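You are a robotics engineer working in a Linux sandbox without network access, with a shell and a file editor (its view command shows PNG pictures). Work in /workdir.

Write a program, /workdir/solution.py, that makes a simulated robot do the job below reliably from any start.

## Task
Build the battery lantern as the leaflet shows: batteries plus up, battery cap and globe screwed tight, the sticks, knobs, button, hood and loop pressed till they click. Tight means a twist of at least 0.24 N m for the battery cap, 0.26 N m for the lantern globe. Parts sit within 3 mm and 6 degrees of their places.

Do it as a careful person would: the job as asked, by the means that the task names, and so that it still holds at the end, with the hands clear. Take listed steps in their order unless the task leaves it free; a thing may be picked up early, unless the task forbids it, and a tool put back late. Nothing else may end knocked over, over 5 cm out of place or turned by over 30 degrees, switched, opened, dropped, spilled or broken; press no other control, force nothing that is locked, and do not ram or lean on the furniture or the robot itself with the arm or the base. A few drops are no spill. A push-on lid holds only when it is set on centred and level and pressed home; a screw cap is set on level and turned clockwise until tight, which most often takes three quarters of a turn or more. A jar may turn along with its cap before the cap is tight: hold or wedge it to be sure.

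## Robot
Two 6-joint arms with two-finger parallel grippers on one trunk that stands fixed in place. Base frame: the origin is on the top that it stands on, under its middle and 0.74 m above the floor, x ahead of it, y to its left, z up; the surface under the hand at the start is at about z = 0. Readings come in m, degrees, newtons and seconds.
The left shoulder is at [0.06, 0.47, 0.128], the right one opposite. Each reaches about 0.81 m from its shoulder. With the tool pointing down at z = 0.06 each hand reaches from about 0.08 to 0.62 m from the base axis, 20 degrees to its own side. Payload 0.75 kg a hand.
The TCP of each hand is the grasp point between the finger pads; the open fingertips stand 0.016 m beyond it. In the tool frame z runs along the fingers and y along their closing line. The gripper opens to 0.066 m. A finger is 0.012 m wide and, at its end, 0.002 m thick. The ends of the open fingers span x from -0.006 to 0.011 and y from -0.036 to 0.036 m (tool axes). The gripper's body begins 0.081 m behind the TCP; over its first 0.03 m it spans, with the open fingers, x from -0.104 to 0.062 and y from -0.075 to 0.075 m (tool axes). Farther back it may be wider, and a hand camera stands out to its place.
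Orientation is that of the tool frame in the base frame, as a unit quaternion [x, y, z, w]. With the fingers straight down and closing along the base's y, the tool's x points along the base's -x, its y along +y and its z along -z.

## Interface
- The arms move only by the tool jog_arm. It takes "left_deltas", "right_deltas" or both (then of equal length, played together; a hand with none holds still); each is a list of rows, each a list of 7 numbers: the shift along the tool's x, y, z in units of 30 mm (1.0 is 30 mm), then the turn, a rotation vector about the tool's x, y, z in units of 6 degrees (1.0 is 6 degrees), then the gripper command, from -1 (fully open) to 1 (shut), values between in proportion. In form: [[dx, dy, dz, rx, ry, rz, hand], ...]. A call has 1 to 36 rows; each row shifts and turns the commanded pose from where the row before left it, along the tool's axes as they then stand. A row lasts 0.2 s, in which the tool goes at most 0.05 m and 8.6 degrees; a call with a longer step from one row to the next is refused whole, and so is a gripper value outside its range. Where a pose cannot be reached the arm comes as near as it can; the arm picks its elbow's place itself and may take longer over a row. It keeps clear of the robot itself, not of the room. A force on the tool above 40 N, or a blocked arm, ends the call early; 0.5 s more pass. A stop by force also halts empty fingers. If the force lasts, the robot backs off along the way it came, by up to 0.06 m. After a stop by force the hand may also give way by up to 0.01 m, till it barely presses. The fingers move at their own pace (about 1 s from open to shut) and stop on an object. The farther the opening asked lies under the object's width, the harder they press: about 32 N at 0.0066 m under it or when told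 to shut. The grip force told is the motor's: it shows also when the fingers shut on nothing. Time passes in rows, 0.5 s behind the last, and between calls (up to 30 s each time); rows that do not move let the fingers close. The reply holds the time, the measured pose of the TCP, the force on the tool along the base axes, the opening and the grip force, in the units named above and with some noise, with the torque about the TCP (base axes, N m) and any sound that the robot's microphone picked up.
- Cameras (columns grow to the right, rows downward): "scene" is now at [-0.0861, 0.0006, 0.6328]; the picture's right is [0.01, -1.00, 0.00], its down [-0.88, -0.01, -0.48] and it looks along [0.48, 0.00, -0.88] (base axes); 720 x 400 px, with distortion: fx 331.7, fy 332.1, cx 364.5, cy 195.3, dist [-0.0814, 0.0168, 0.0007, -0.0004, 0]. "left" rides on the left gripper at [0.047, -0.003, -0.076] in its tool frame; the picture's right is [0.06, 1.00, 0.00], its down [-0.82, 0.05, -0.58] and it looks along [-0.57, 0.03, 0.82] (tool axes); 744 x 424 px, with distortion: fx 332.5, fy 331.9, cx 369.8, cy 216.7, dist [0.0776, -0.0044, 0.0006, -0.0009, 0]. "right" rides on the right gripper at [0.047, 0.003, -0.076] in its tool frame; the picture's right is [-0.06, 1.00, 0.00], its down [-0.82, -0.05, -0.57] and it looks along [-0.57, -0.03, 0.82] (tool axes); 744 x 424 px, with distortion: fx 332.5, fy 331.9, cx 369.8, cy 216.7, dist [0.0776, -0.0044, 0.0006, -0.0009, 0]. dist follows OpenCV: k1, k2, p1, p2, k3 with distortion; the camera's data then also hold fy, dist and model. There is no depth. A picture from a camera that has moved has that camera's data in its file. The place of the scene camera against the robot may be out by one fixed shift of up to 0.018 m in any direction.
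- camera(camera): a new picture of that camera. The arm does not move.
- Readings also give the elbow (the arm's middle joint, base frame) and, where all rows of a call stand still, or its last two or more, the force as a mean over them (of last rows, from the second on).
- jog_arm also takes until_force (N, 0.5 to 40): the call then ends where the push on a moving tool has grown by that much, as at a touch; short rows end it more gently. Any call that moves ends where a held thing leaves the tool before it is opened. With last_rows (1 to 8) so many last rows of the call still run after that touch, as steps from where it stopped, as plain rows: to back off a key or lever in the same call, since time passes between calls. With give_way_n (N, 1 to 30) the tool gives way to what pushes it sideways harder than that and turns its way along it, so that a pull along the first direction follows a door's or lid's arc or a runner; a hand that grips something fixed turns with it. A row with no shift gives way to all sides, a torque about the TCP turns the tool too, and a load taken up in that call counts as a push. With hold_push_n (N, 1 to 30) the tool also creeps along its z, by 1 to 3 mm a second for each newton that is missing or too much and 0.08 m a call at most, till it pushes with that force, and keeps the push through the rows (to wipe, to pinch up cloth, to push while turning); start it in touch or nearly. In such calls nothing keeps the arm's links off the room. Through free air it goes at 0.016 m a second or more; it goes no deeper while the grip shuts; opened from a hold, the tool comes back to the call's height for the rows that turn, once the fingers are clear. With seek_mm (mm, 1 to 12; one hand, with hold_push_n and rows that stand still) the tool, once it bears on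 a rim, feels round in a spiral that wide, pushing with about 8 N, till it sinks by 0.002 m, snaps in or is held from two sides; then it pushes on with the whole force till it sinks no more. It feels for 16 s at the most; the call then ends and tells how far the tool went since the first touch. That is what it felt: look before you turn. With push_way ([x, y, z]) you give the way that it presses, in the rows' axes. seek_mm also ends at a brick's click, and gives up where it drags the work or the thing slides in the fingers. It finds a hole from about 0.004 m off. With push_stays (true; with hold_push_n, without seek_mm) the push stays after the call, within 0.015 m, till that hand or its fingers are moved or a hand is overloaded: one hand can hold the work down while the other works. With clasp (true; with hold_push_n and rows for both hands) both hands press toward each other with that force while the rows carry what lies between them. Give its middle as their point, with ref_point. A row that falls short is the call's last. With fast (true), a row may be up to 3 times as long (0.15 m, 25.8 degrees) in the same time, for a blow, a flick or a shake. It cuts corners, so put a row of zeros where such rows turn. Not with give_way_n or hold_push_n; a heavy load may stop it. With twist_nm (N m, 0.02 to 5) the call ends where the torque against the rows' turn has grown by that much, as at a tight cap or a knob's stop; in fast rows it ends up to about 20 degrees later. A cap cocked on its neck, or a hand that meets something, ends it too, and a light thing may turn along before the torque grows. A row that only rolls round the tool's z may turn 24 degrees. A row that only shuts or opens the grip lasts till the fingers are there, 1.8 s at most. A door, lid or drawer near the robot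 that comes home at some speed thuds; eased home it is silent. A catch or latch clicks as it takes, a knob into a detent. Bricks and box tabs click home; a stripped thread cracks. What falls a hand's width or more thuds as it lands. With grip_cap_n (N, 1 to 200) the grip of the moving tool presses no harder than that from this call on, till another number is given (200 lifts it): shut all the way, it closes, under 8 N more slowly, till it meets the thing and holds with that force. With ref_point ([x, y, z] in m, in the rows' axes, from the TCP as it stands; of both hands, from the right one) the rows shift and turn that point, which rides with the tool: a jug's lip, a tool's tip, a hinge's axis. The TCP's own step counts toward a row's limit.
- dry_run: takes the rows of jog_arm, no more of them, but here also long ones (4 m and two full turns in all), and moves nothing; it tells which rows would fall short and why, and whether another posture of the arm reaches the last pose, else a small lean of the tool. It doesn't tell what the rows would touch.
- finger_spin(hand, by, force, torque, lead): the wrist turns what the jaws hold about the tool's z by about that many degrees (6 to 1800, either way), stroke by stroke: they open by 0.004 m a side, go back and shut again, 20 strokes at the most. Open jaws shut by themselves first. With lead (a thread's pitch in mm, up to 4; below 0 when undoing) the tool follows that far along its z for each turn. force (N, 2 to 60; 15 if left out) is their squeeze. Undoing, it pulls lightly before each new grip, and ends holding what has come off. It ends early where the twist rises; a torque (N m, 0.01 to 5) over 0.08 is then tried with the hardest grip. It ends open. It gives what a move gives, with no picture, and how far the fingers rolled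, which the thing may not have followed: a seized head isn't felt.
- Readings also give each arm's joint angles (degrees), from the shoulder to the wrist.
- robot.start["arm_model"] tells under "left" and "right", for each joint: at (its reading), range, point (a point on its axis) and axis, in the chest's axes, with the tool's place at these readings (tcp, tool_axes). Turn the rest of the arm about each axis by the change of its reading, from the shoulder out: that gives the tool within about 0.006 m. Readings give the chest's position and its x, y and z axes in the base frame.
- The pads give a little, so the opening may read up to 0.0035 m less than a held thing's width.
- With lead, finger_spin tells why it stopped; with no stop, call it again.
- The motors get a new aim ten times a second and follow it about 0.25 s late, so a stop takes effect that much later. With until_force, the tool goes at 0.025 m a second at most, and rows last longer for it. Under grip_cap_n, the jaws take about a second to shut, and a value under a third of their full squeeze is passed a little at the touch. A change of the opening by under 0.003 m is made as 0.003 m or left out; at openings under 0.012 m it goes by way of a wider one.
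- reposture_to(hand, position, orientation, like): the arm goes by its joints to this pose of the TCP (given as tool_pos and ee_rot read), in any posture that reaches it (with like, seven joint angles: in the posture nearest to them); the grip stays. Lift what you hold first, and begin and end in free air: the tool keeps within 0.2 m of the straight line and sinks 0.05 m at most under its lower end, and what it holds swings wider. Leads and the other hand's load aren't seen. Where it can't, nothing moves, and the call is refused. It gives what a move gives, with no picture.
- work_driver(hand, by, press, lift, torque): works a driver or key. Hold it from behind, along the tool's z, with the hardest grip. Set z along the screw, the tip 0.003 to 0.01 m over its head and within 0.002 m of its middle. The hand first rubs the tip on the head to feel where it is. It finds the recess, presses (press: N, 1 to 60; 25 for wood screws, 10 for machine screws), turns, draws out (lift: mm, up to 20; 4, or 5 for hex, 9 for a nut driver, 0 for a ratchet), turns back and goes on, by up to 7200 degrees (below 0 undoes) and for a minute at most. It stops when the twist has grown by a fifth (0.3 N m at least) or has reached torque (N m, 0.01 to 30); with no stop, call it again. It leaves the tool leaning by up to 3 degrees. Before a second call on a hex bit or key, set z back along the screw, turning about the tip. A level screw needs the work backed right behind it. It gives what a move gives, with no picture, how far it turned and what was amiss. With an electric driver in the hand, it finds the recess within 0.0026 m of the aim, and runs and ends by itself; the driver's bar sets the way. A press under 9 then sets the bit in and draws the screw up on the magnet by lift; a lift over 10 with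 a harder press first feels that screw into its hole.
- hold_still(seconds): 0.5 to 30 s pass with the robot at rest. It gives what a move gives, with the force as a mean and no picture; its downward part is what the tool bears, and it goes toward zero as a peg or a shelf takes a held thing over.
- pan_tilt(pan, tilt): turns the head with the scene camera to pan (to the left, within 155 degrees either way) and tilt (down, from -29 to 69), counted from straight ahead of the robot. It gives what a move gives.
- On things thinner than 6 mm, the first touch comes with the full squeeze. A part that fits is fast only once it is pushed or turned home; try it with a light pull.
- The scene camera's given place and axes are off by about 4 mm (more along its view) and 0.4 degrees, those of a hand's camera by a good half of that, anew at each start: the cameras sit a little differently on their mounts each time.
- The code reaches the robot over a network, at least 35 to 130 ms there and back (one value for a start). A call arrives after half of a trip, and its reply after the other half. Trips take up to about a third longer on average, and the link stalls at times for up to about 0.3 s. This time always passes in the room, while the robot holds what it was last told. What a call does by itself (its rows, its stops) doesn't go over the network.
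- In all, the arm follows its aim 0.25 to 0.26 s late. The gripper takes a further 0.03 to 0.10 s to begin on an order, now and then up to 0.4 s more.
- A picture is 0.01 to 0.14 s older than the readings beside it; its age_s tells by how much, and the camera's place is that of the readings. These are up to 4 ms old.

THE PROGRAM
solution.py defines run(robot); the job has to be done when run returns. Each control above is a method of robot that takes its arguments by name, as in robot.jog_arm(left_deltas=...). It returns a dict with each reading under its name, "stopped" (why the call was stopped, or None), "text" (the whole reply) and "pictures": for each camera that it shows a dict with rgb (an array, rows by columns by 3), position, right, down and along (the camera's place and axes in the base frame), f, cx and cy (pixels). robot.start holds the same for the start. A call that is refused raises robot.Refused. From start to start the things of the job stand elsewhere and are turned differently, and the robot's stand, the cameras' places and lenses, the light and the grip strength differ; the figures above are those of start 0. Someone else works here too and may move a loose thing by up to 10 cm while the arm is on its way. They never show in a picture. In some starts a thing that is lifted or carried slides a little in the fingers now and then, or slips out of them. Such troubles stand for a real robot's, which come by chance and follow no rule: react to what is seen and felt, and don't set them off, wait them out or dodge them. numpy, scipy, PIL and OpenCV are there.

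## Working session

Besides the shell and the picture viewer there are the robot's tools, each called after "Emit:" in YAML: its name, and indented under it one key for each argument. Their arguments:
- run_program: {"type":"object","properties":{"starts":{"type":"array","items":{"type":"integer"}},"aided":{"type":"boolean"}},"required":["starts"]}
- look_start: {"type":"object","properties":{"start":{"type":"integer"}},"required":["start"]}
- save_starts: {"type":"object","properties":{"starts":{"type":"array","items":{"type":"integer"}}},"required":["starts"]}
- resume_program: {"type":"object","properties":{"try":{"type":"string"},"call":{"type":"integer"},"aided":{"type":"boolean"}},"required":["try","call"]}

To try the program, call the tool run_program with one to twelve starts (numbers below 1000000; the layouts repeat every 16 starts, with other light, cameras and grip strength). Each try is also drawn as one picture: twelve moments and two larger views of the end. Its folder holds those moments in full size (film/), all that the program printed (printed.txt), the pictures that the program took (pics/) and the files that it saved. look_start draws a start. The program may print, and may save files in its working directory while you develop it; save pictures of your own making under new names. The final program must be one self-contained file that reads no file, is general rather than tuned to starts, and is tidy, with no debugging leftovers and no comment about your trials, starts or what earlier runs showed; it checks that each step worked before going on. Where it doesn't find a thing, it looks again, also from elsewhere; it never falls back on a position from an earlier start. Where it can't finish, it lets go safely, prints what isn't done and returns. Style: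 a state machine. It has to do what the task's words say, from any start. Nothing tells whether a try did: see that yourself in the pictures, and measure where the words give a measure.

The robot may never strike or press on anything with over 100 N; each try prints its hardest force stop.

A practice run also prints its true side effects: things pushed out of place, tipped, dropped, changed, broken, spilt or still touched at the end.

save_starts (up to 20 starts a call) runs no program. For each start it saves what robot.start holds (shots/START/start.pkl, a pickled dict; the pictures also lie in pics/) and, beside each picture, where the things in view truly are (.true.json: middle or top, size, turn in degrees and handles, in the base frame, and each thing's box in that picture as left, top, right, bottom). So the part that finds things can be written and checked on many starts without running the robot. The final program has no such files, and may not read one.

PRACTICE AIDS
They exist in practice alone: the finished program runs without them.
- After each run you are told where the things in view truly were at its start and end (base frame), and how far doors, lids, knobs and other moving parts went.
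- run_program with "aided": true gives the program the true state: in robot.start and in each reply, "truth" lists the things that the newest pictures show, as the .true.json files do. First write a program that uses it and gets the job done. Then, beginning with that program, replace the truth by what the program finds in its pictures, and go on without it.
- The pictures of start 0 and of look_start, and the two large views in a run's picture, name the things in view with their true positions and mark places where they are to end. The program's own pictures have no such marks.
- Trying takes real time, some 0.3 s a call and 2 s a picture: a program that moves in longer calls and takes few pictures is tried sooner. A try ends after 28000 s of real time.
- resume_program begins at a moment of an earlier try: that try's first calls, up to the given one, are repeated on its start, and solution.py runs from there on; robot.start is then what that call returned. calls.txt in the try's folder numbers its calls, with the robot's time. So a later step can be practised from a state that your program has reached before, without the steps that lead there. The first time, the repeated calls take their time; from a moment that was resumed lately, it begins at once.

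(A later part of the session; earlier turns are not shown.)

```bash
cd /workdir && ls && wc -l src/*.py exp/dbg.py && cat exp/dbg.py && cat src/j_job.py
```

```text
build.py
dev_vis.py
ds.py
exp
kin.py
lib.py
m_foot.py
m_parts.py
pics
runs
shots
solution.py
src
start0
t1.py
t10.py
t11.py
t12.py
t13.py
t2.py
t20.py
t21.py
t22.py
t23.py
t24.py
t25.py
t26.py
t27.py
t28.py
t29.py
t3.py
t30.py
t31.py
t32.py
t4.py
t5.py
t6.py
t7.py
t8.py
t9.py
tmp
tools.py
v.py
vis.py
xlib.py
   347 src/a_geo.py
   206 src/b_models.py
    63 src/c_arm.py
   166 src/d_motion.py
   113 src/e_space.py
    67 src/f_calibrate.py
   185 src/g_detect.py
   181 src/h_scene.py
   126 src/i_plan.py
   476 src/j_job.py
    55 exp/dbg.py
  1985 total
import pickle,time,sys,types,os
np.set_printoptions(suppress=True,precision=2,linewidth=200)
LOG=open('log.txt','w',buffering=1)
def show(x): return np.round(np.asarray(x)*[1e3,1e3,1e3,57.296,57.296,57.296],1)
def note(*a): print('  ',*[round(float(x),4 if abs(x)<.1 else 2) if isinstance(x,(float,np.floating)) else x for x in a],file=LOG)
NC=[0]; VIEWS=[]
class Spy:
    def __init__(s,r): s.r=r; s.start=r.start; s.Refused=r.Refused
    def __getattr__(s,n):
        def f(**a):
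            r=getattr(s.r,n)(**a); NC[0]+=1
            extra=[l for l in r['text'].split('\n') if l and not l.startswith(('t:','left_','right_','chest','head','stops so','left joints','right joints'))]
            if extra and n!='camera' and (n!='dry_run' or 'short' in r['text']): print('   >>',NC[0],n,' | '.join(extra)[:260],file=LOG)
            return r
        return f
_look=Arm.look
def look(self):
    v=_look(self); VIEWS.append(dict(call=NC[0],side=self.side,frame=v.frame,tool=v.tool,width=self.width)); print('   [pic',NC[0],']',file=LOG); return v
Arm.look=look
_print=print
def print(*a,**k):
    _print(*a,**k)
    if 'file' not in k: _print('!!',*a,file=LOG)
def dump(job,state):
    t=job.table; P=lambda p:None if p is None else (p.kind.name,p.frame,p.score,p.moves,p.troubles)
    d=dict(state=state.__name__,arms=[{k:v for k,v in a.__dict__.items() if k not in('link','chain')} for a in job.arms],
      table=dict(foot=t.foot,rack=t.rack,leaflets=t.leaflets,clutter=t.clutter),lists={k:[P(p) for p in getattr(t,k)] for k in('loose','fitted','phantoms')},
      job={k:v for k,v in job.__dict__.items() if k not in('link','arms','table','arm','step','part','move','resume')},clicks=job.link.clicks,arm=job.arms.index(job.arm),
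      step=job.step and STEPS.index(job.step),part=P(job.part),pi=t.loose.index(job.part) if job.part in t.loose else None,
      move=job.move and (job.arms.index(job.move.arm),job.move.grasp,job.move.stop,job.move.cost),call=NC[0])
    CK[NC[0]]=pickle.dumps(d); pickle.dump((CK,VIEWS),open('ck.pkl','wb'))
CK={}
def trace(job,state):
    print(f'{NC[0]} t={job.link.state["t"]:.0f} cpu={time.process_time():.0f} {state.__name__} {job.step.kind.name if job.step else ""}',file=LOG); dump(job,state)
    if STOP and STOP(job,state): raise SystemExit
STOP=None
def restore(robot,path,call):
    d=pickle.loads(pickle.load(open(path,'rb'))[0][call]); st=pickle.load(open('/workdir/shots/0/start.pkl','rb')); real=robot.start
    robot.start={**st,**{k:v for k,v in real.items() if k!='pictures'}}; job=Job(robot); K={k.name:k for k in KINDS}; NC[0]=call
    def P(p):
        if p is None: return None
        q=Part(K[p[0]],p[1],p[2]); q.moves,q.troubles=p[3:]; return q
    for a,x in zip(job.arms,d['arms']): a.__dict__.update(x)
    job.table.__dict__.update(d['table']); job.__dict__.update(d['job']); job.link.clicks=d['clicks']
    for k,v in d['lists'].items(): setattr(job.table,k,[P(p) for p in v])
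    job.arm=job.arms[d['arm']]; job.step=None if d['step'] is None else STEPS[d['step']]; job.part=P(d['part']) if d['pi'] is None else job.table.loose[d['pi']]
    job.move=d['move'] and Move(job.arms[d['move'][0]],*d['move'][1:]); job.resume=job.survey
    return job,getattr(job,d['state'])
def run(robot):
    robot=Spy(robot); job,state=restore(robot,*RESUME) if RESUME else (Job(robot),None)
    try: job.run(state)
    except SystemExit: pass
    except Exception:
        import traceback; traceback.print_exc(file=LOG); _print(traceback.format_exc()[-600:])
RESUME=None

# ---------------------------------------------------------------- the job

GAZES = [(0, 62), (35, 58), (-35, 58), (0, 45)]
TIGHT_TWIST = 0.36
PUSHES = (7, 12, 18, 24, 30)
POKES = (8, 15, 22, 28, 33, 37)
TIPS = np.array([2.7, 0, 16]) * MM
PATIENCE = 8


def parking(arm):
    return arm.joints_for(pose(DOWN, [0.3, 0.52 * np.sign(arm.chain.shoulder[1]), 0.24]))


class Job:
    """The state machine: each state does its work, checks it and returns the next state."""

    def __init__(self, robot):
        self.link = Link(robot)
        self.arms = [Arm(self.link, side) for side in ("left", "right")]
        self.table = Table(self.arms)
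        self.head_shift, self.gaze = np.zeros(3), None
        self.arm, self.step, self.seat, self.part, self.move = self.arms[0], None, None, None, None
        self.held = self.goal = None
        self.resume, self.setbacks, self.tries, self.clicks = self.start, 0, 0, 0

    def run(self, state=None):
        state = state or self.start
        while state:
            trace(self, state)
            try:
                state = state()
            except (Setback, self.link.robot.Refused) as setback:
                print(f"Setback in {state.__name__}: {setback}")
                self.setbacks += 1
                state = self.recover if self.setbacks <= PATIENCE else self.give_up if self.setbacks <= PATIENCE + 3 else None
        left = [step.kind.name for step in STEPS if len(self.table.has(step.kind)) < len(step.seats)]
        print("Not done: " + ", ".join(left) if left else "The lantern is built.")

    # ---- moves and looks that the states share

    def go(self, arm, joints):
        points = hand_points(max(arm.width, 0.033 * (1 - arm.grip)))
        if self.held is not None and arm is self.arm:
            points = np.vstack([points, apply(self.held, self.step.kind.points)])
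        way, shortfall = route(arm, joints, points, self.table.blocks())
        if shortfall > 0.004: note("route short", shortfall)
        if shortfall > 0.018:
            raise Setback("no clear way")
        arm.follow(way)

    def park(self, but=None):
        for arm in self.arms:
            if arm is not but and abs(arm.joints - parking(arm)).max() > 5 * DEG:
                self.go(arm, parking(arm))

    def head_view(self, gaze=GAZES[0]):
        if gaze != self.gaze:
            self.link.call("pan_tilt", pan=gaze[0], tilt=gaze[1])
            self.gaze = gaze
        view = self.link.view("scene")
        view.frame = shifted(view.frame, self.head_shift)
        return view

    def peer(self, arm, point, distance, near, solids=()):
        """A hand's view of a point, from a roomy posture near the given one from which nothing hides it."""
        self.park(but=arm)
        tools = viewing_tools(arm, point, (distance, distance + 0.03), (-40, -25, -10, 5, 20), 18, 22 * DEG)
        joints = arm.joints_for(tools)
        costs = strain(arm, joints, hand_points(0.066), self.table.blocks()) + 3 * np.nan_to_num(((joints - near) ** 2).sum(1))
        best = [index for index in np.argsort(costs)[:24] if np.isfinite(costs[index])]
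        probes = point + circle(0.008, 0, 6)
        best.sort(key=lambda index: costs[index] + 12 * hidden(probes, (tools[index] @ arm.mount)[:3, 3], solids).mean())
        for index in best[:8]:
            if arm.reaches([raised(arm, joints[index], 0.14), joints[index]]):
                arm.grip = -1.0
                self.go(arm, joints[index])
                return arm.look()
        return None

    def see_held(self, view):
        """Measures how the part sits in the fingers."""
        axes = np.kron(np.eye(2), view.tool[:3, :3])
        kind, guess = self.step.kind, view.tool @ self.held
        fit = Fit(kind.shape, view, guess, axes @ spread([2, 0.3, 1], [0.5, 3, 10]) @ axes.T)
        if fit.quality < 0.9 * kind.sharpness:
            pads = apply(view.tool, PAD)
            tilted = [pose(turn(view.tool[:3, 1] * angle * DEG), pads) @ shifted(guess, -pads) for angle in (-16, -8, 0, 8, 16)]
            fits = [Fit(kind.shape, view, frame, axes @ spread([5, 0.3, 5], [0.5, 6, 10]) @ axes.T, search=20) for frame in tilted]
            fit = max([fit] + [other for other in fits if other.quality > fit.quality + 0.1], key=lambda fit: fit.quality)
        note("held", fit.quality, fit.count, show(change_between(inverse(view.tool) @ fit.frame, self.held)))
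        if fit.quality > 0.25:
            self.held = inverse(view.tool) @ fit.frame

    def see_seat(self, view, part_frame):
        """Where the seat is in this view, by the lantern as far as it is built."""
        screens = view.screens
        view.screens = screens + self.step.kind.shape.placed(part_frame) + self.table.solids()
        fit = Fit(self.table.lantern_shape(self.seat), view, self.seat, spread(1.8, 0.4), scales=(6, 4, 3, 2, 1.5, 1, 1))
        view.screens = screens
        note("seat", fit.quality, fit.count, show(change_between(fit.frame, self.seat)), np.sqrt(np.diag(fit.covariance))[:3] * 1e3)
        return fit

    def place_of(self, height):
        """The tool's frame that holds the part at a height over its seat."""
        return shifted(self.goal, UP * height)

    def depth(self):
        """How far the held part is over its seat."""
        return (self.arm.tool @ self.held)[2, 3] - (self.goal @ self.held)[2, 3]

    def let_go(self, width, top):
        """Opens the fingers and lifts their tips over a height."""
        self.held = None
        self.arm.open_to(width)
        self.arm.rise(max(top - apply(self.arm.tool, hand_points(width))[:, 2].min(), 0) + 0.012)

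    # ---- getting ready

    def start(self):
        for arm in self.arms:
            arm.grip = -1.0
            arm.follow([parking(arm)])
        return self.find_foot

    def find_foot(self):
        for gaze in GAZES:
            view = self.head_view(gaze)
            for found in Chart(view, body_screens(self.arms)).candidates(FOOT)[:1]:
                fit = Fit(FOOT.shape, view, found.frame, spread(10, [0.4, 0.4, 3]), scales=(3, 2, 1.5, 1, 1))
                if found.score > 0.45 and fit.quality > 0.4:
                    self.head_shift = self.head_shift - UP * fit.frame[2, 3]
                    self.table.foot = pose(turn(UP * heading(fit.frame[:3, 0])), fit.frame[:3, 3] * [1, 1, 0])
                    view = self.head_view()
                    self.table.furnish(view)
                    self.table.survey(view)
                    self.resume = self.calibrate
                    return self.calibrate
        raise Setback("the lantern's foot is not in view")

    def calibrate(self):
        foot, sightings = self.table.foot, {arm: [] for arm in self.arms}
        for arm, seen in sightings.items():
            self.arm, views = arm, []
            postures = calibration_postures(arm, foot, self.table.blocks())
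            for joints in postures:
                self.go(arm, joints)
                views.append(arm.look())
                fit = Fit(FOOT.shape, views[-1], foot, spread(10, 3), search=80 if len(seen) < 3 else 25, scales=(8, 6, 5, 4, 3, 2, 1.5, 1, 1))
                if fit.quality > 0.45:
                    seen.append((views[-1].joints, inverse(views[-1].frame) @ fit.frame))
                if len(views) in (1, len(postures)):
                    fit_mount(arm, views)
                foot = fit_flaws(sightings, foot)
            self.park()
            note("calibrated", len(seen), arm.flaws / DEG, foot[:3, 3])
            if len(seen) < 4:
                raise Setback("the hand's camera does not find the foot")
        shift = (foot - self.table.foot)[:3, 3]
        self.head_shift = self.head_shift + shift
        self.table.shift(shift)
        self.table.foot, self.resume = foot, self.survey
        return self.choose

    def choose(self):
        self.step = next((step for step in STEPS if len(self.table.has(step.kind)) < len(step.seats)), None)
        if self.step is None:
            return self.finish
        self.seat, self.setbacks = next_seat(self.table, self.step), 0
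        return self.survey

    # ---- finding and taking a part

    def wanted(self):
        """The loose part of the step's kind that has given the least trouble."""
        return min((part for part in self.table.loose if part.kind is self.step.kind),
                   key=lambda part: part.troubles - part.score, default=None)

    def survey(self):
        self.park()
        self.table.survey(self.head_view())
        return self.inspect if self.wanted() else self.search

    def search(self):
        """Looks for a part that the head does not see: with the head turned, then with the hands."""
        table = self.table
        for gaze in GAZES[1:3]:
            chart = table.chart(self.head_view(gaze))
            chart.crop()
            table.track(chart, np.inf)
            table.discover(chart, table.phantoms, 0.55)
            if self.wanted():
                return self.inspect
        spots = [np.array([x, y, 0]) for x in (0.08, 0.27, 0.46) for y in np.arange(-0.6, 0.61, 0.2)]
        for spot in sorted(spots, key=lambda spot: np.linalg.norm(spot - table.foot[:3, 3] - [0.15, 0.15, 0])):
            self.arm = min(self.arms, key=lambda arm: np.linalg.norm(arm.chain.shoulder - spot))
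            view = self.peer(self.arm, spot, 0.28, self.arm.joints_for(pose(DOWN, [0.3, spot[1], 0.2])), table.screens())
            if view:
                chart = table.chart(view, self.arm, middle=spot, half=(0.3, 0.3))
                chart.crop()
                table.track(chart, np.inf)
                table.discover(chart, [part for part in table.phantoms if part.troubles > 1], 0.5)
                if self.wanted():
                    return self.inspect
        raise Setback(f"no {self.step.kind.name} is to be seen")

    def inspect(self):
        """Looks at the part from close by, with the arm that is likely to take it."""
        part = self.part = self.wanted()
        guesses = moves(self.table, self.step, part, self.seat, 1)
        self.arm = guesses[0].arm if guesses else min(self.arms, key=lambda arm: np.linalg.norm(arm.chain.shoulder - part.middle))
        near = self.arm.joints_for(part.frame @ guesses[0].grasp) if guesses else self.arm.joints
        solids = self.table.solids(part) + self.table.screens()
        for _ in range(2):
            view = self.peer(self.arm, part.middle, 0.15 + part.kind.height / 3, near, solids)
            if view and self.table.confirm(part, view, self.arm):
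                return self.plan
            near = near + [0, 0, 0, 0, 0, -1.6 * np.sign(near[5])]
        note("not there", part.kind.name, part.middle, part.score)
        self.table.reject(part)
        return self.survey

    def plan(self):
        part = self.part
        for move in moves(self.table, self.step, part, self.seat):
            grasp = part.frame @ move.grasp
            if move.arm.reaches(list(move.arm.joints_for(np.array([shifted(grasp, UP * height) for height in (0.05, 0)])))):
                self.move, self.arm = move, move.arm
                note("plan", move.arm.side, "pitch", np.arctan2(move.grasp[2, 0], -move.grasp[2, 2]) / DEG, "cost", move.cost, "at", part.middle, part.lying, None if move.stop is None else move.stop[:3, 3])
                self.park(but=self.arm)
                return self.take
        part.troubles += 1
        raise Setback(f"no way to take the {part.kind.name}")

    def take(self):
        arm, part, kind = self.arm, self.part, self.step.kind
        opening, tool = openings(kind)[0], part.frame @ self.move.grasp
        over = apply(part.frame, kind.points)[:, 2].max() - apply(tool, hand_points(opening))[:, 2].min() + 0.01
        arm.grip = 1 - opening / 0.033
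        self.go(arm, arm.joints_for(shifted(tool, UP * over)))
        arm.settle(shifted(tool, UP * over), 1.5 * MM, 3 * MM, tries=2)
        view = arm.look()
        view.screens += self.table.solids(part)
        fit = max((Fit(kind.shape, view, part.frame, resting_spread(part, 3), search=reach) for reach in (0, 25)), key=lambda fit: fit.quality)
        note("hover", fit.quality, fit.count, show(change_between(fit.frame, part.frame)), fit.frame[:3, 3] * 1e3)
        part.troubles += 1
        if fit.quality < 0.7 * kind.sharpness and fit.count > 15:
            raise Setback(f"the {kind.name} is no longer there")
        tool, part.frame = follower(part.frame, fit.frame) @ tool, fit.frame
        arm.settle(shifted(tool, UP * over), 2 * MM, 4 * MM, tries=2)
        arm.slide(tool, touching=True)
        arm.settle(tool, 1 * MM, 1.2 * MM, tries=3)
        note("at grasp", show(change_between(arm.tool, tool)), arm.droop / DEG)
        arm.open_to(0)
        note("width", arm.width)
        if abs(arm.width + 1.2 * MM - kind.width) > min(3 * MM, 0.6 * kind.width):
            self.let_go(opening, tool[2, 3] + over - 0.02)
            raise Setback(f"the fingers missed the {kind.name}")
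        self.held = inverse(arm.tool) @ part.frame
        self.held[1, 3] -= apply(self.held, UP * kind.level)[1] + kind.aside
        self.table.loose.remove(part)
        arm.rise(0.035)
        self.see_held(arm.look())
        self.tries = 0
        return self.aim if self.move.stop is None else self.put_down

    def put_down(self):
        """Leaves the held part on the table, for a new grip."""
        arm, kind, opening = self.arm, self.step.kind, openings(self.step.kind)[0]
        blocks, planned = self.table.blocks(), self.move.stop
        nearby = table_rests(self.part, free_spots(self.table, self.part, [arm.tool[:3, 3]]))
        for rests in ([] if planned is None else [planned[None]]) + list(nearby):
            tools = rests[:, None] @ spins(24 if rests[0, 2, 2] > 0.5 else 2) @ inverse(self.held)
            costs = efforts(arm, tools, opening, blocks, 0.03, 0.45)
            if np.isfinite(costs.min()):
                break
        else:
            raise Setback("no place to put the part down")
        tool = tools[np.unravel_index(costs.argmin(), costs.shape)]
        self.go(arm, arm.joints_for(shifted(tool, UP * 0.025)))
        arm.slide(shifted(tool, UP * 0.004))
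        arm.settle(shifted(tool, UP * 0.004), 2 * MM, 1.5 * MM, tries=2)
        arm.press(shifted(tool, -UP * 1.5 * MM), -2 * UP)
        self.part.frame, self.part.moves, self.part.score = tool @ self.held, self.part.moves + 1, 1
        self.part.troubles = 0
        note("put down", show(change_between(arm.tool, tool)), self.part.middle)
        self.table.loose.append(self.part)
        self.let_go(opening, apply(self.part.frame, kind.points)[:, 2].max())
        return self.survey

    # ---- fitting it

    def aim(self):
        """Brings the part over its seat and measures both in one picture."""
        arm, step = self.arm, self.step
        tools = self.seat @ step.turns @ inverse(self.held)
        set_on = tools + pose(None, UP * step.proud) - np.eye(4)
        costs = efforts(arm, set_on, openings(step.kind)[1], self.table.blocks(), step.clear - step.proud + 0.012, 0.3)
        if not np.isfinite(costs.min()):
            raise Setback(f"the {step.kind.name} cannot be set on in this grip")
        self.goal = tools[costs.argmin()]
        posts = np.array([shifted(self.place_of(step.clear + 0.012), self.goal[:3, 1] * side * step.peek) for side in (-1, 1)])
        post = posts[efforts(arm, posts, arm.width, self.table.blocks(), 0, 1).argmin()]
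        self.go(arm, arm.joints_for(post))
        arm.settle(post, 2 * MM, 2 * MM, tries=2)
        view = arm.look()
        planned = self.held
        self.see_held(view)
        fit = self.see_seat(view, view.tool @ self.held)
        seat = fit.frame if fit.quality > 0.25 else self.seat
        if step.kind is LOOP:
            self.goal = seat @ inverse(self.seat) @ self.goal @ planned @ inverse(self.held)
        else:
            self.goal = follower(self.goal @ self.held, seat) @ self.goal
        if step.peek:
            arm.slide(self.place_of(step.clear + 0.012))
        self.clicks = self.link.clicks
        return self.hook if step.fastening == "hook" else self.insert

    def insert(self):
        arm, step, bottom = self.arm, self.step, self.held[:3, 3]
        for height in sorted({step.clear, step.entry}, reverse=True):
            arm.slide(self.place_of(height + 3.5 * MM))
            arm.settle(self.place_of(height + 3.5 * MM), 0.6 * MM, 1.5 * MM, bottom)
        note("over seat", show(change_between(arm.tool @ self.held, self.goal @ self.held)), arm.droop / DEG)
        set_on, slack = self.place_of(step.proud), max(2.5 * MM, 0.3 * (step.entry - step.proud))
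        arm.slide(self.place_of(step.proud + 1 * MM), 0.3, touching=True)
        arm.press(shifted(set_on, -UP * MM), -3 * UP, bottom)
        for index, aside in enumerate(np.vstack([circle(1.5 * MM, 0, 5), circle(3 * MM, 0, 7)])):
            note("set on", index, show(change_between(arm.tool @ self.held, self.goal @ self.held)), arm.read("force"))
            if self.depth() < step.proud + slack or self.link.clicks > self.clicks:
                return {"click": self.push, "drop": self.release, "screw": self.release}[step.fastening]
            level = max(step.proud - MM, self.depth() - 3 * MM)
            arm.press(shifted(self.place_of(level), aside), -3 * UP, bottom)
            if self.depth() < level + 1.5 * MM:
                arm.press(shifted(set_on, -UP * MM), -3 * UP, bottom)
        arm.rise(step.clear + 0.008 - self.depth())
        self.tries += 1
        if self.tries > 2:
            raise Setback(f"the {step.kind.name} does not go in")
        return self.aim

    def hook(self):
        """Hooks the ring's far side over the neck and lets it fall onto the shoulder."""
        arm, middle = self.arm, self.held[:3, 3]
        ring = self.place_of(self.step.entry) @ self.held
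        away = unit((ring[:3, 3] - apply(self.goal, PAD)) * [1, 1, 0])
        tool = pose(turn(np.cross(UP, away) * 6 * DEG) @ ring[:3, :3], ring[:3, 3]) @ inverse(self.held)
        arm.slide(shifted(tool, UP * 8 * MM + away * 2 * MM))
        arm.settle(shifted(tool, UP * 8 * MM + away * 2 * MM), point=middle)
        arm.slide(shifted(tool, -UP * 2 * MM + away * 2 * MM), touching=True)
        for sink in (3 * MM, 4 * MM):
            arm.press(shifted(tool, -UP * sink), -2 * UP - 1.5 * away, middle)
        note("hooked", show(change_between(arm.tool @ self.held, self.goal @ self.held)))
        self.let_go(0.012, ring[2, 3] + 0.02)
        return self.verify

    def push(self):
        for force in PUSHES:
            if self.link.clicks > self.clicks:
                break
            self.arm.press(self.place_of(self.step.proud / 2), -force * UP, self.held[:3, 3])
            note("push", force, show(change_between(self.arm.tool @ self.held, self.goal @ self.held)), self.arm.read("force"))
            if self.depth() < -2.5 * MM:
                break
        return self.release

    def release(self):
        step = self.step
        self.arm.press(self.arm.tool, 0 * UP)
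        self.let_go(openings(step.kind)[0 if step.kind in (LOOP, CAP, GLOBE) else 1] + 0.012 * (step.kind is LOOP),
                    self.seat[2, 3] + step.proud + step.kind.height)
        self.tries = 0
        if step.fastening == "click" and self.link.clicks == self.clicks:
            return self.poke
        return self.screw if step.fastening == "screw" else self.verify

    def measure(self, heights=(0,)):
        """The fit of the part on the lantern in a new picture, and its seat in that picture."""
        kind = self.step.kind
        self.arm.open_to(0.066)
        view = self.arm.look()
        seat = self.see_seat(view, self.seat).frame
        view.screens += self.table.lantern_shape(seat).placed(seat)
        turns = spins(24)[:8] if kind is CAP else spins(1)
        fits = [Fit(kind.shape, view, shifted(seat, UP * height) @ spin, spread([1.5, 1.5, 2], [1.5, 1.5, 10]), scales=(5, 4, 3, 2, 1, 1))
                for height in heights for spin in turns]
        fit = max(fits, key=lambda fit: fit.quality)
        note("measured", fit.quality, fit.count, show(change_between(fit.frame, seat)))
        return fit, seat

    def poke(self):
        """Presses the part home with the fingertips."""
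        arm, step = self.arm, self.step
        fit, seat = self.measure((step.proud,))
        opening, crown = (0.016, 0.029) if step.kind is HOOD else (0, step.kind.height)
        top = shifted(seat, UP * (crown + step.proud))
        leans = [turn([0, pitch * DEG, 0]) @ DOWN for pitch in (-20, -10, 0, 10, 20)]
        tools = top @ spins(24)[:, None] @ np.array([pose(lean, -lean @ TIPS) for lean in leans])
        costs = efforts(arm, tools, opening, self.table.blocks(), 0.012)
        if np.isfinite(costs.min()):
            tool = tools[np.unravel_index(costs.argmin(), costs.shape)]
            arm.open_to(opening)
            self.go(arm, arm.joints_for(shifted(tool, UP * 0.014)))
            arm.settle(shifted(tool, UP * 0.012), point=TIPS)
            arm.slide(shifted(tool, UP * MM), 0.3, touching=True)
            for force in POKES:
                arm.press(tool, -force * UP, TIPS)
                note("poke", force, show(change_between(arm.tool, tool)), arm.read("force"))
                if self.link.clicks > self.clicks:
                    break
            arm.press(tool, 0 * UP)
            arm.rise(0.02)
        return self.verify

    def screw(self):
        """Turns the part until the twist rises, in short goes, with the hand set back on its axis for each."""
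        arm, step, rolled = self.arm, self.step, 0
        fit, seat = self.measure((step.proud,))
        tools = seat @ spins(24) @ pose(DOWN, UP * (step.kind.height - 0.014 + step.proud))
        costs = efforts(arm, tools, 0.066, self.table.blocks(), 0.012)
        if not np.isfinite(costs.min()):
            raise Setback("the hand cannot stand over the thread")
        tool = tools[costs.argmin()]
        above = shifted(tool, UP * 0.038)
        self.go(arm, arm.line(above)[-1])
        arm.settle(above, 1.2 * MM, 4 * MM, tries=3)
        stops = 0
        while stops < 2 and rolled < 1500:
            level = shifted(tool, -UP * min(rolled / 360 * 3 * MM, step.proud))
            arm.slide(level)
            arm.settle(level, tries=4)
            reply = self.link.call("finger_spin", hand=arm.side, by=200, lead=3, torque=TIGHT_TWIST)
            note("spin", reply["fingers rolled"], reply["strokes"], show(change_between(arm.tool, level)), arm.width)
            arm.forget()
            arm.open_to(0.066)
            rolled += reply["fingers rolled"]
            stops = stops + 1 if "twist" in reply["text"] else 0
        self.let_go(0.066, seat[2, 3] + step.kind.height)
        return self.verify

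    def verify(self):
        fit, seat = self.measure((0, self.step.proud) if self.step.proud > 3 * MM else (0,))
        local = inverse(self.table.foot) @ self.seat
        if self.step.kind is CAP:
            local = local @ pose(turn(UP * heading((inverse(seat) @ fit.frame)[:3, 0])))
        self.table.fitted.append(Part(self.step.kind, local))
        return self.choose

    # ---- endings

    def recover(self):
        arm = self.arm
        if self.held is not None and arm.width > 0.5 * self.step.kind.width:
            arm.rise(0.03)
            self.move.stop = None
            return self.put_down
        self.held = None
        arm.open_to(min(arm.width + 0.008, 0.066))
        arm.rise(0.05)
        return self.resume

    def give_up(self):
        if self.held is not None and self.arm.width > 0.5 * self.step.kind.width:
            self.move.stop = None
            self.put_down()
        return self.finish

    def finish(self):
        self.park()
        return None


def run(robot):
    Job(robot).run()
```

Emit:
run_program:
  starts: [16]

```text
start 16: the program ran to its end; ended at 673 s after 413 calls; force stops 0; side effects: lan stick3 is still touched; picture: runs/023_start16/film.png
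truly, at the start (base frame, m): battery middle [0.265, 0.136, 0.025], turned -92.0 degrees; battery middle [0.117, 0.061, 0.025], turned 13.0 degrees; battery middle [0.287, 0.203, 0.025], turned -106.0 degrees; seal ring middle [0.407, -0.18, 0.004], turned -34.0 degrees; reflector cap middle [0.273, -0.155, 0.01], turned -167.0 degrees; battery cap middle [0.121, -0.089, 0.023], turned -106.0 degrees; led stick middle [0.407, 0.268, 0.044], turned -90.0 degrees; led stick middle [0.407, 0.22, 0.044], turned -90.0 degrees; led stick middle [0.407, 0.172, 0.044], turned -90.0 degrees; lantern globe middle [0.189, 0.02, 0.028], turned -8.0 degrees; lantern hood middle [0.329, -0.369, 0.019], turned 7.0 degrees; carry loop middle [0.088, 0.31, 0.006], turned 2.0 degrees; black knob middle [0.153, 0.135, 0.008], turned 168.0 degrees; red button middle [0.344, 0.369, 0.008], turned -72.0 degrees; white knob middle [0.334, 0.102, 0.008], turned 27.0 degrees; lantern foot middle [0.315, -0.03, 0.03], turned -90.0 degrees
truly, at the end (base frame, m): seal ring middle [0.332, -0.03, 0.079], turned 1.0 degrees; reflector cap middle [0.273, -0.155, 0.01], turned -167.0 degrees; battery cap middle [0.331, -0.03, 0.069], turned -156.0 degrees; led stick middle [0.407, 0.268, 0.044], turned -90.0 degrees; led stick middle [0.407, 0.22, 0.044], turned -90.0 degrees; led stick middle [0.341, -0.023, 0.162], turned -107.0 degrees; lantern globe middle [0.189, 0.02, 0.028], turned -8.0 degrees; lantern hood middle [0.329, -0.369, 0.019], turned 7.0 degrees; carry loop middle [0.088, 0.31, 0.006], turned 2.0 degrees; black knob middle [0.275, -0.002, 0.028], turned 40.0 degrees; red button middle [0.275, -0.03, 0.028], turned -140.0 degrees; white knob middle [0.275, -0.058, 0.028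], turned 28.0 degrees; lantern foot middle [0.315, -0.03, 0.03], turned -89.0 degrees; lantern leaflet middle [0.573, 0.037, 0.133], turned -90.0 degrees; led driver middle [0.265, -0.725, 0.009], turned -78.0 degrees; brown kit box left back ear middle [0.338, -0.86, 0.002], turned to 0.0 degrees (shut 90.0, open 0.0)
truly, parts that move: brown kit box left back ear turns from 90 (shut) to 0 (open) degrees: 0 at the start, 0 to 0 on the way, 0 at the end
Setback in insert: the led stick does not go in
Setback in put_down: no place to put the part down
Setback in put_down: no place to put the part down
Setback in put_down: no place to put the part down
Setback in put_down: no place to put the part down
Setback in put_down: no place to put the part down
Setback in put_down: no place to put the part down
Setback in put_down: no place to put the part down
Setback in put_down: no place to put the part down
Setback in give_up: no place to put the part down
Setback in give_up: no place to put the part down
Setback in give_up: no place to put the part down
Not done: led stick, reflector cap, globe, hood, carry loop
```

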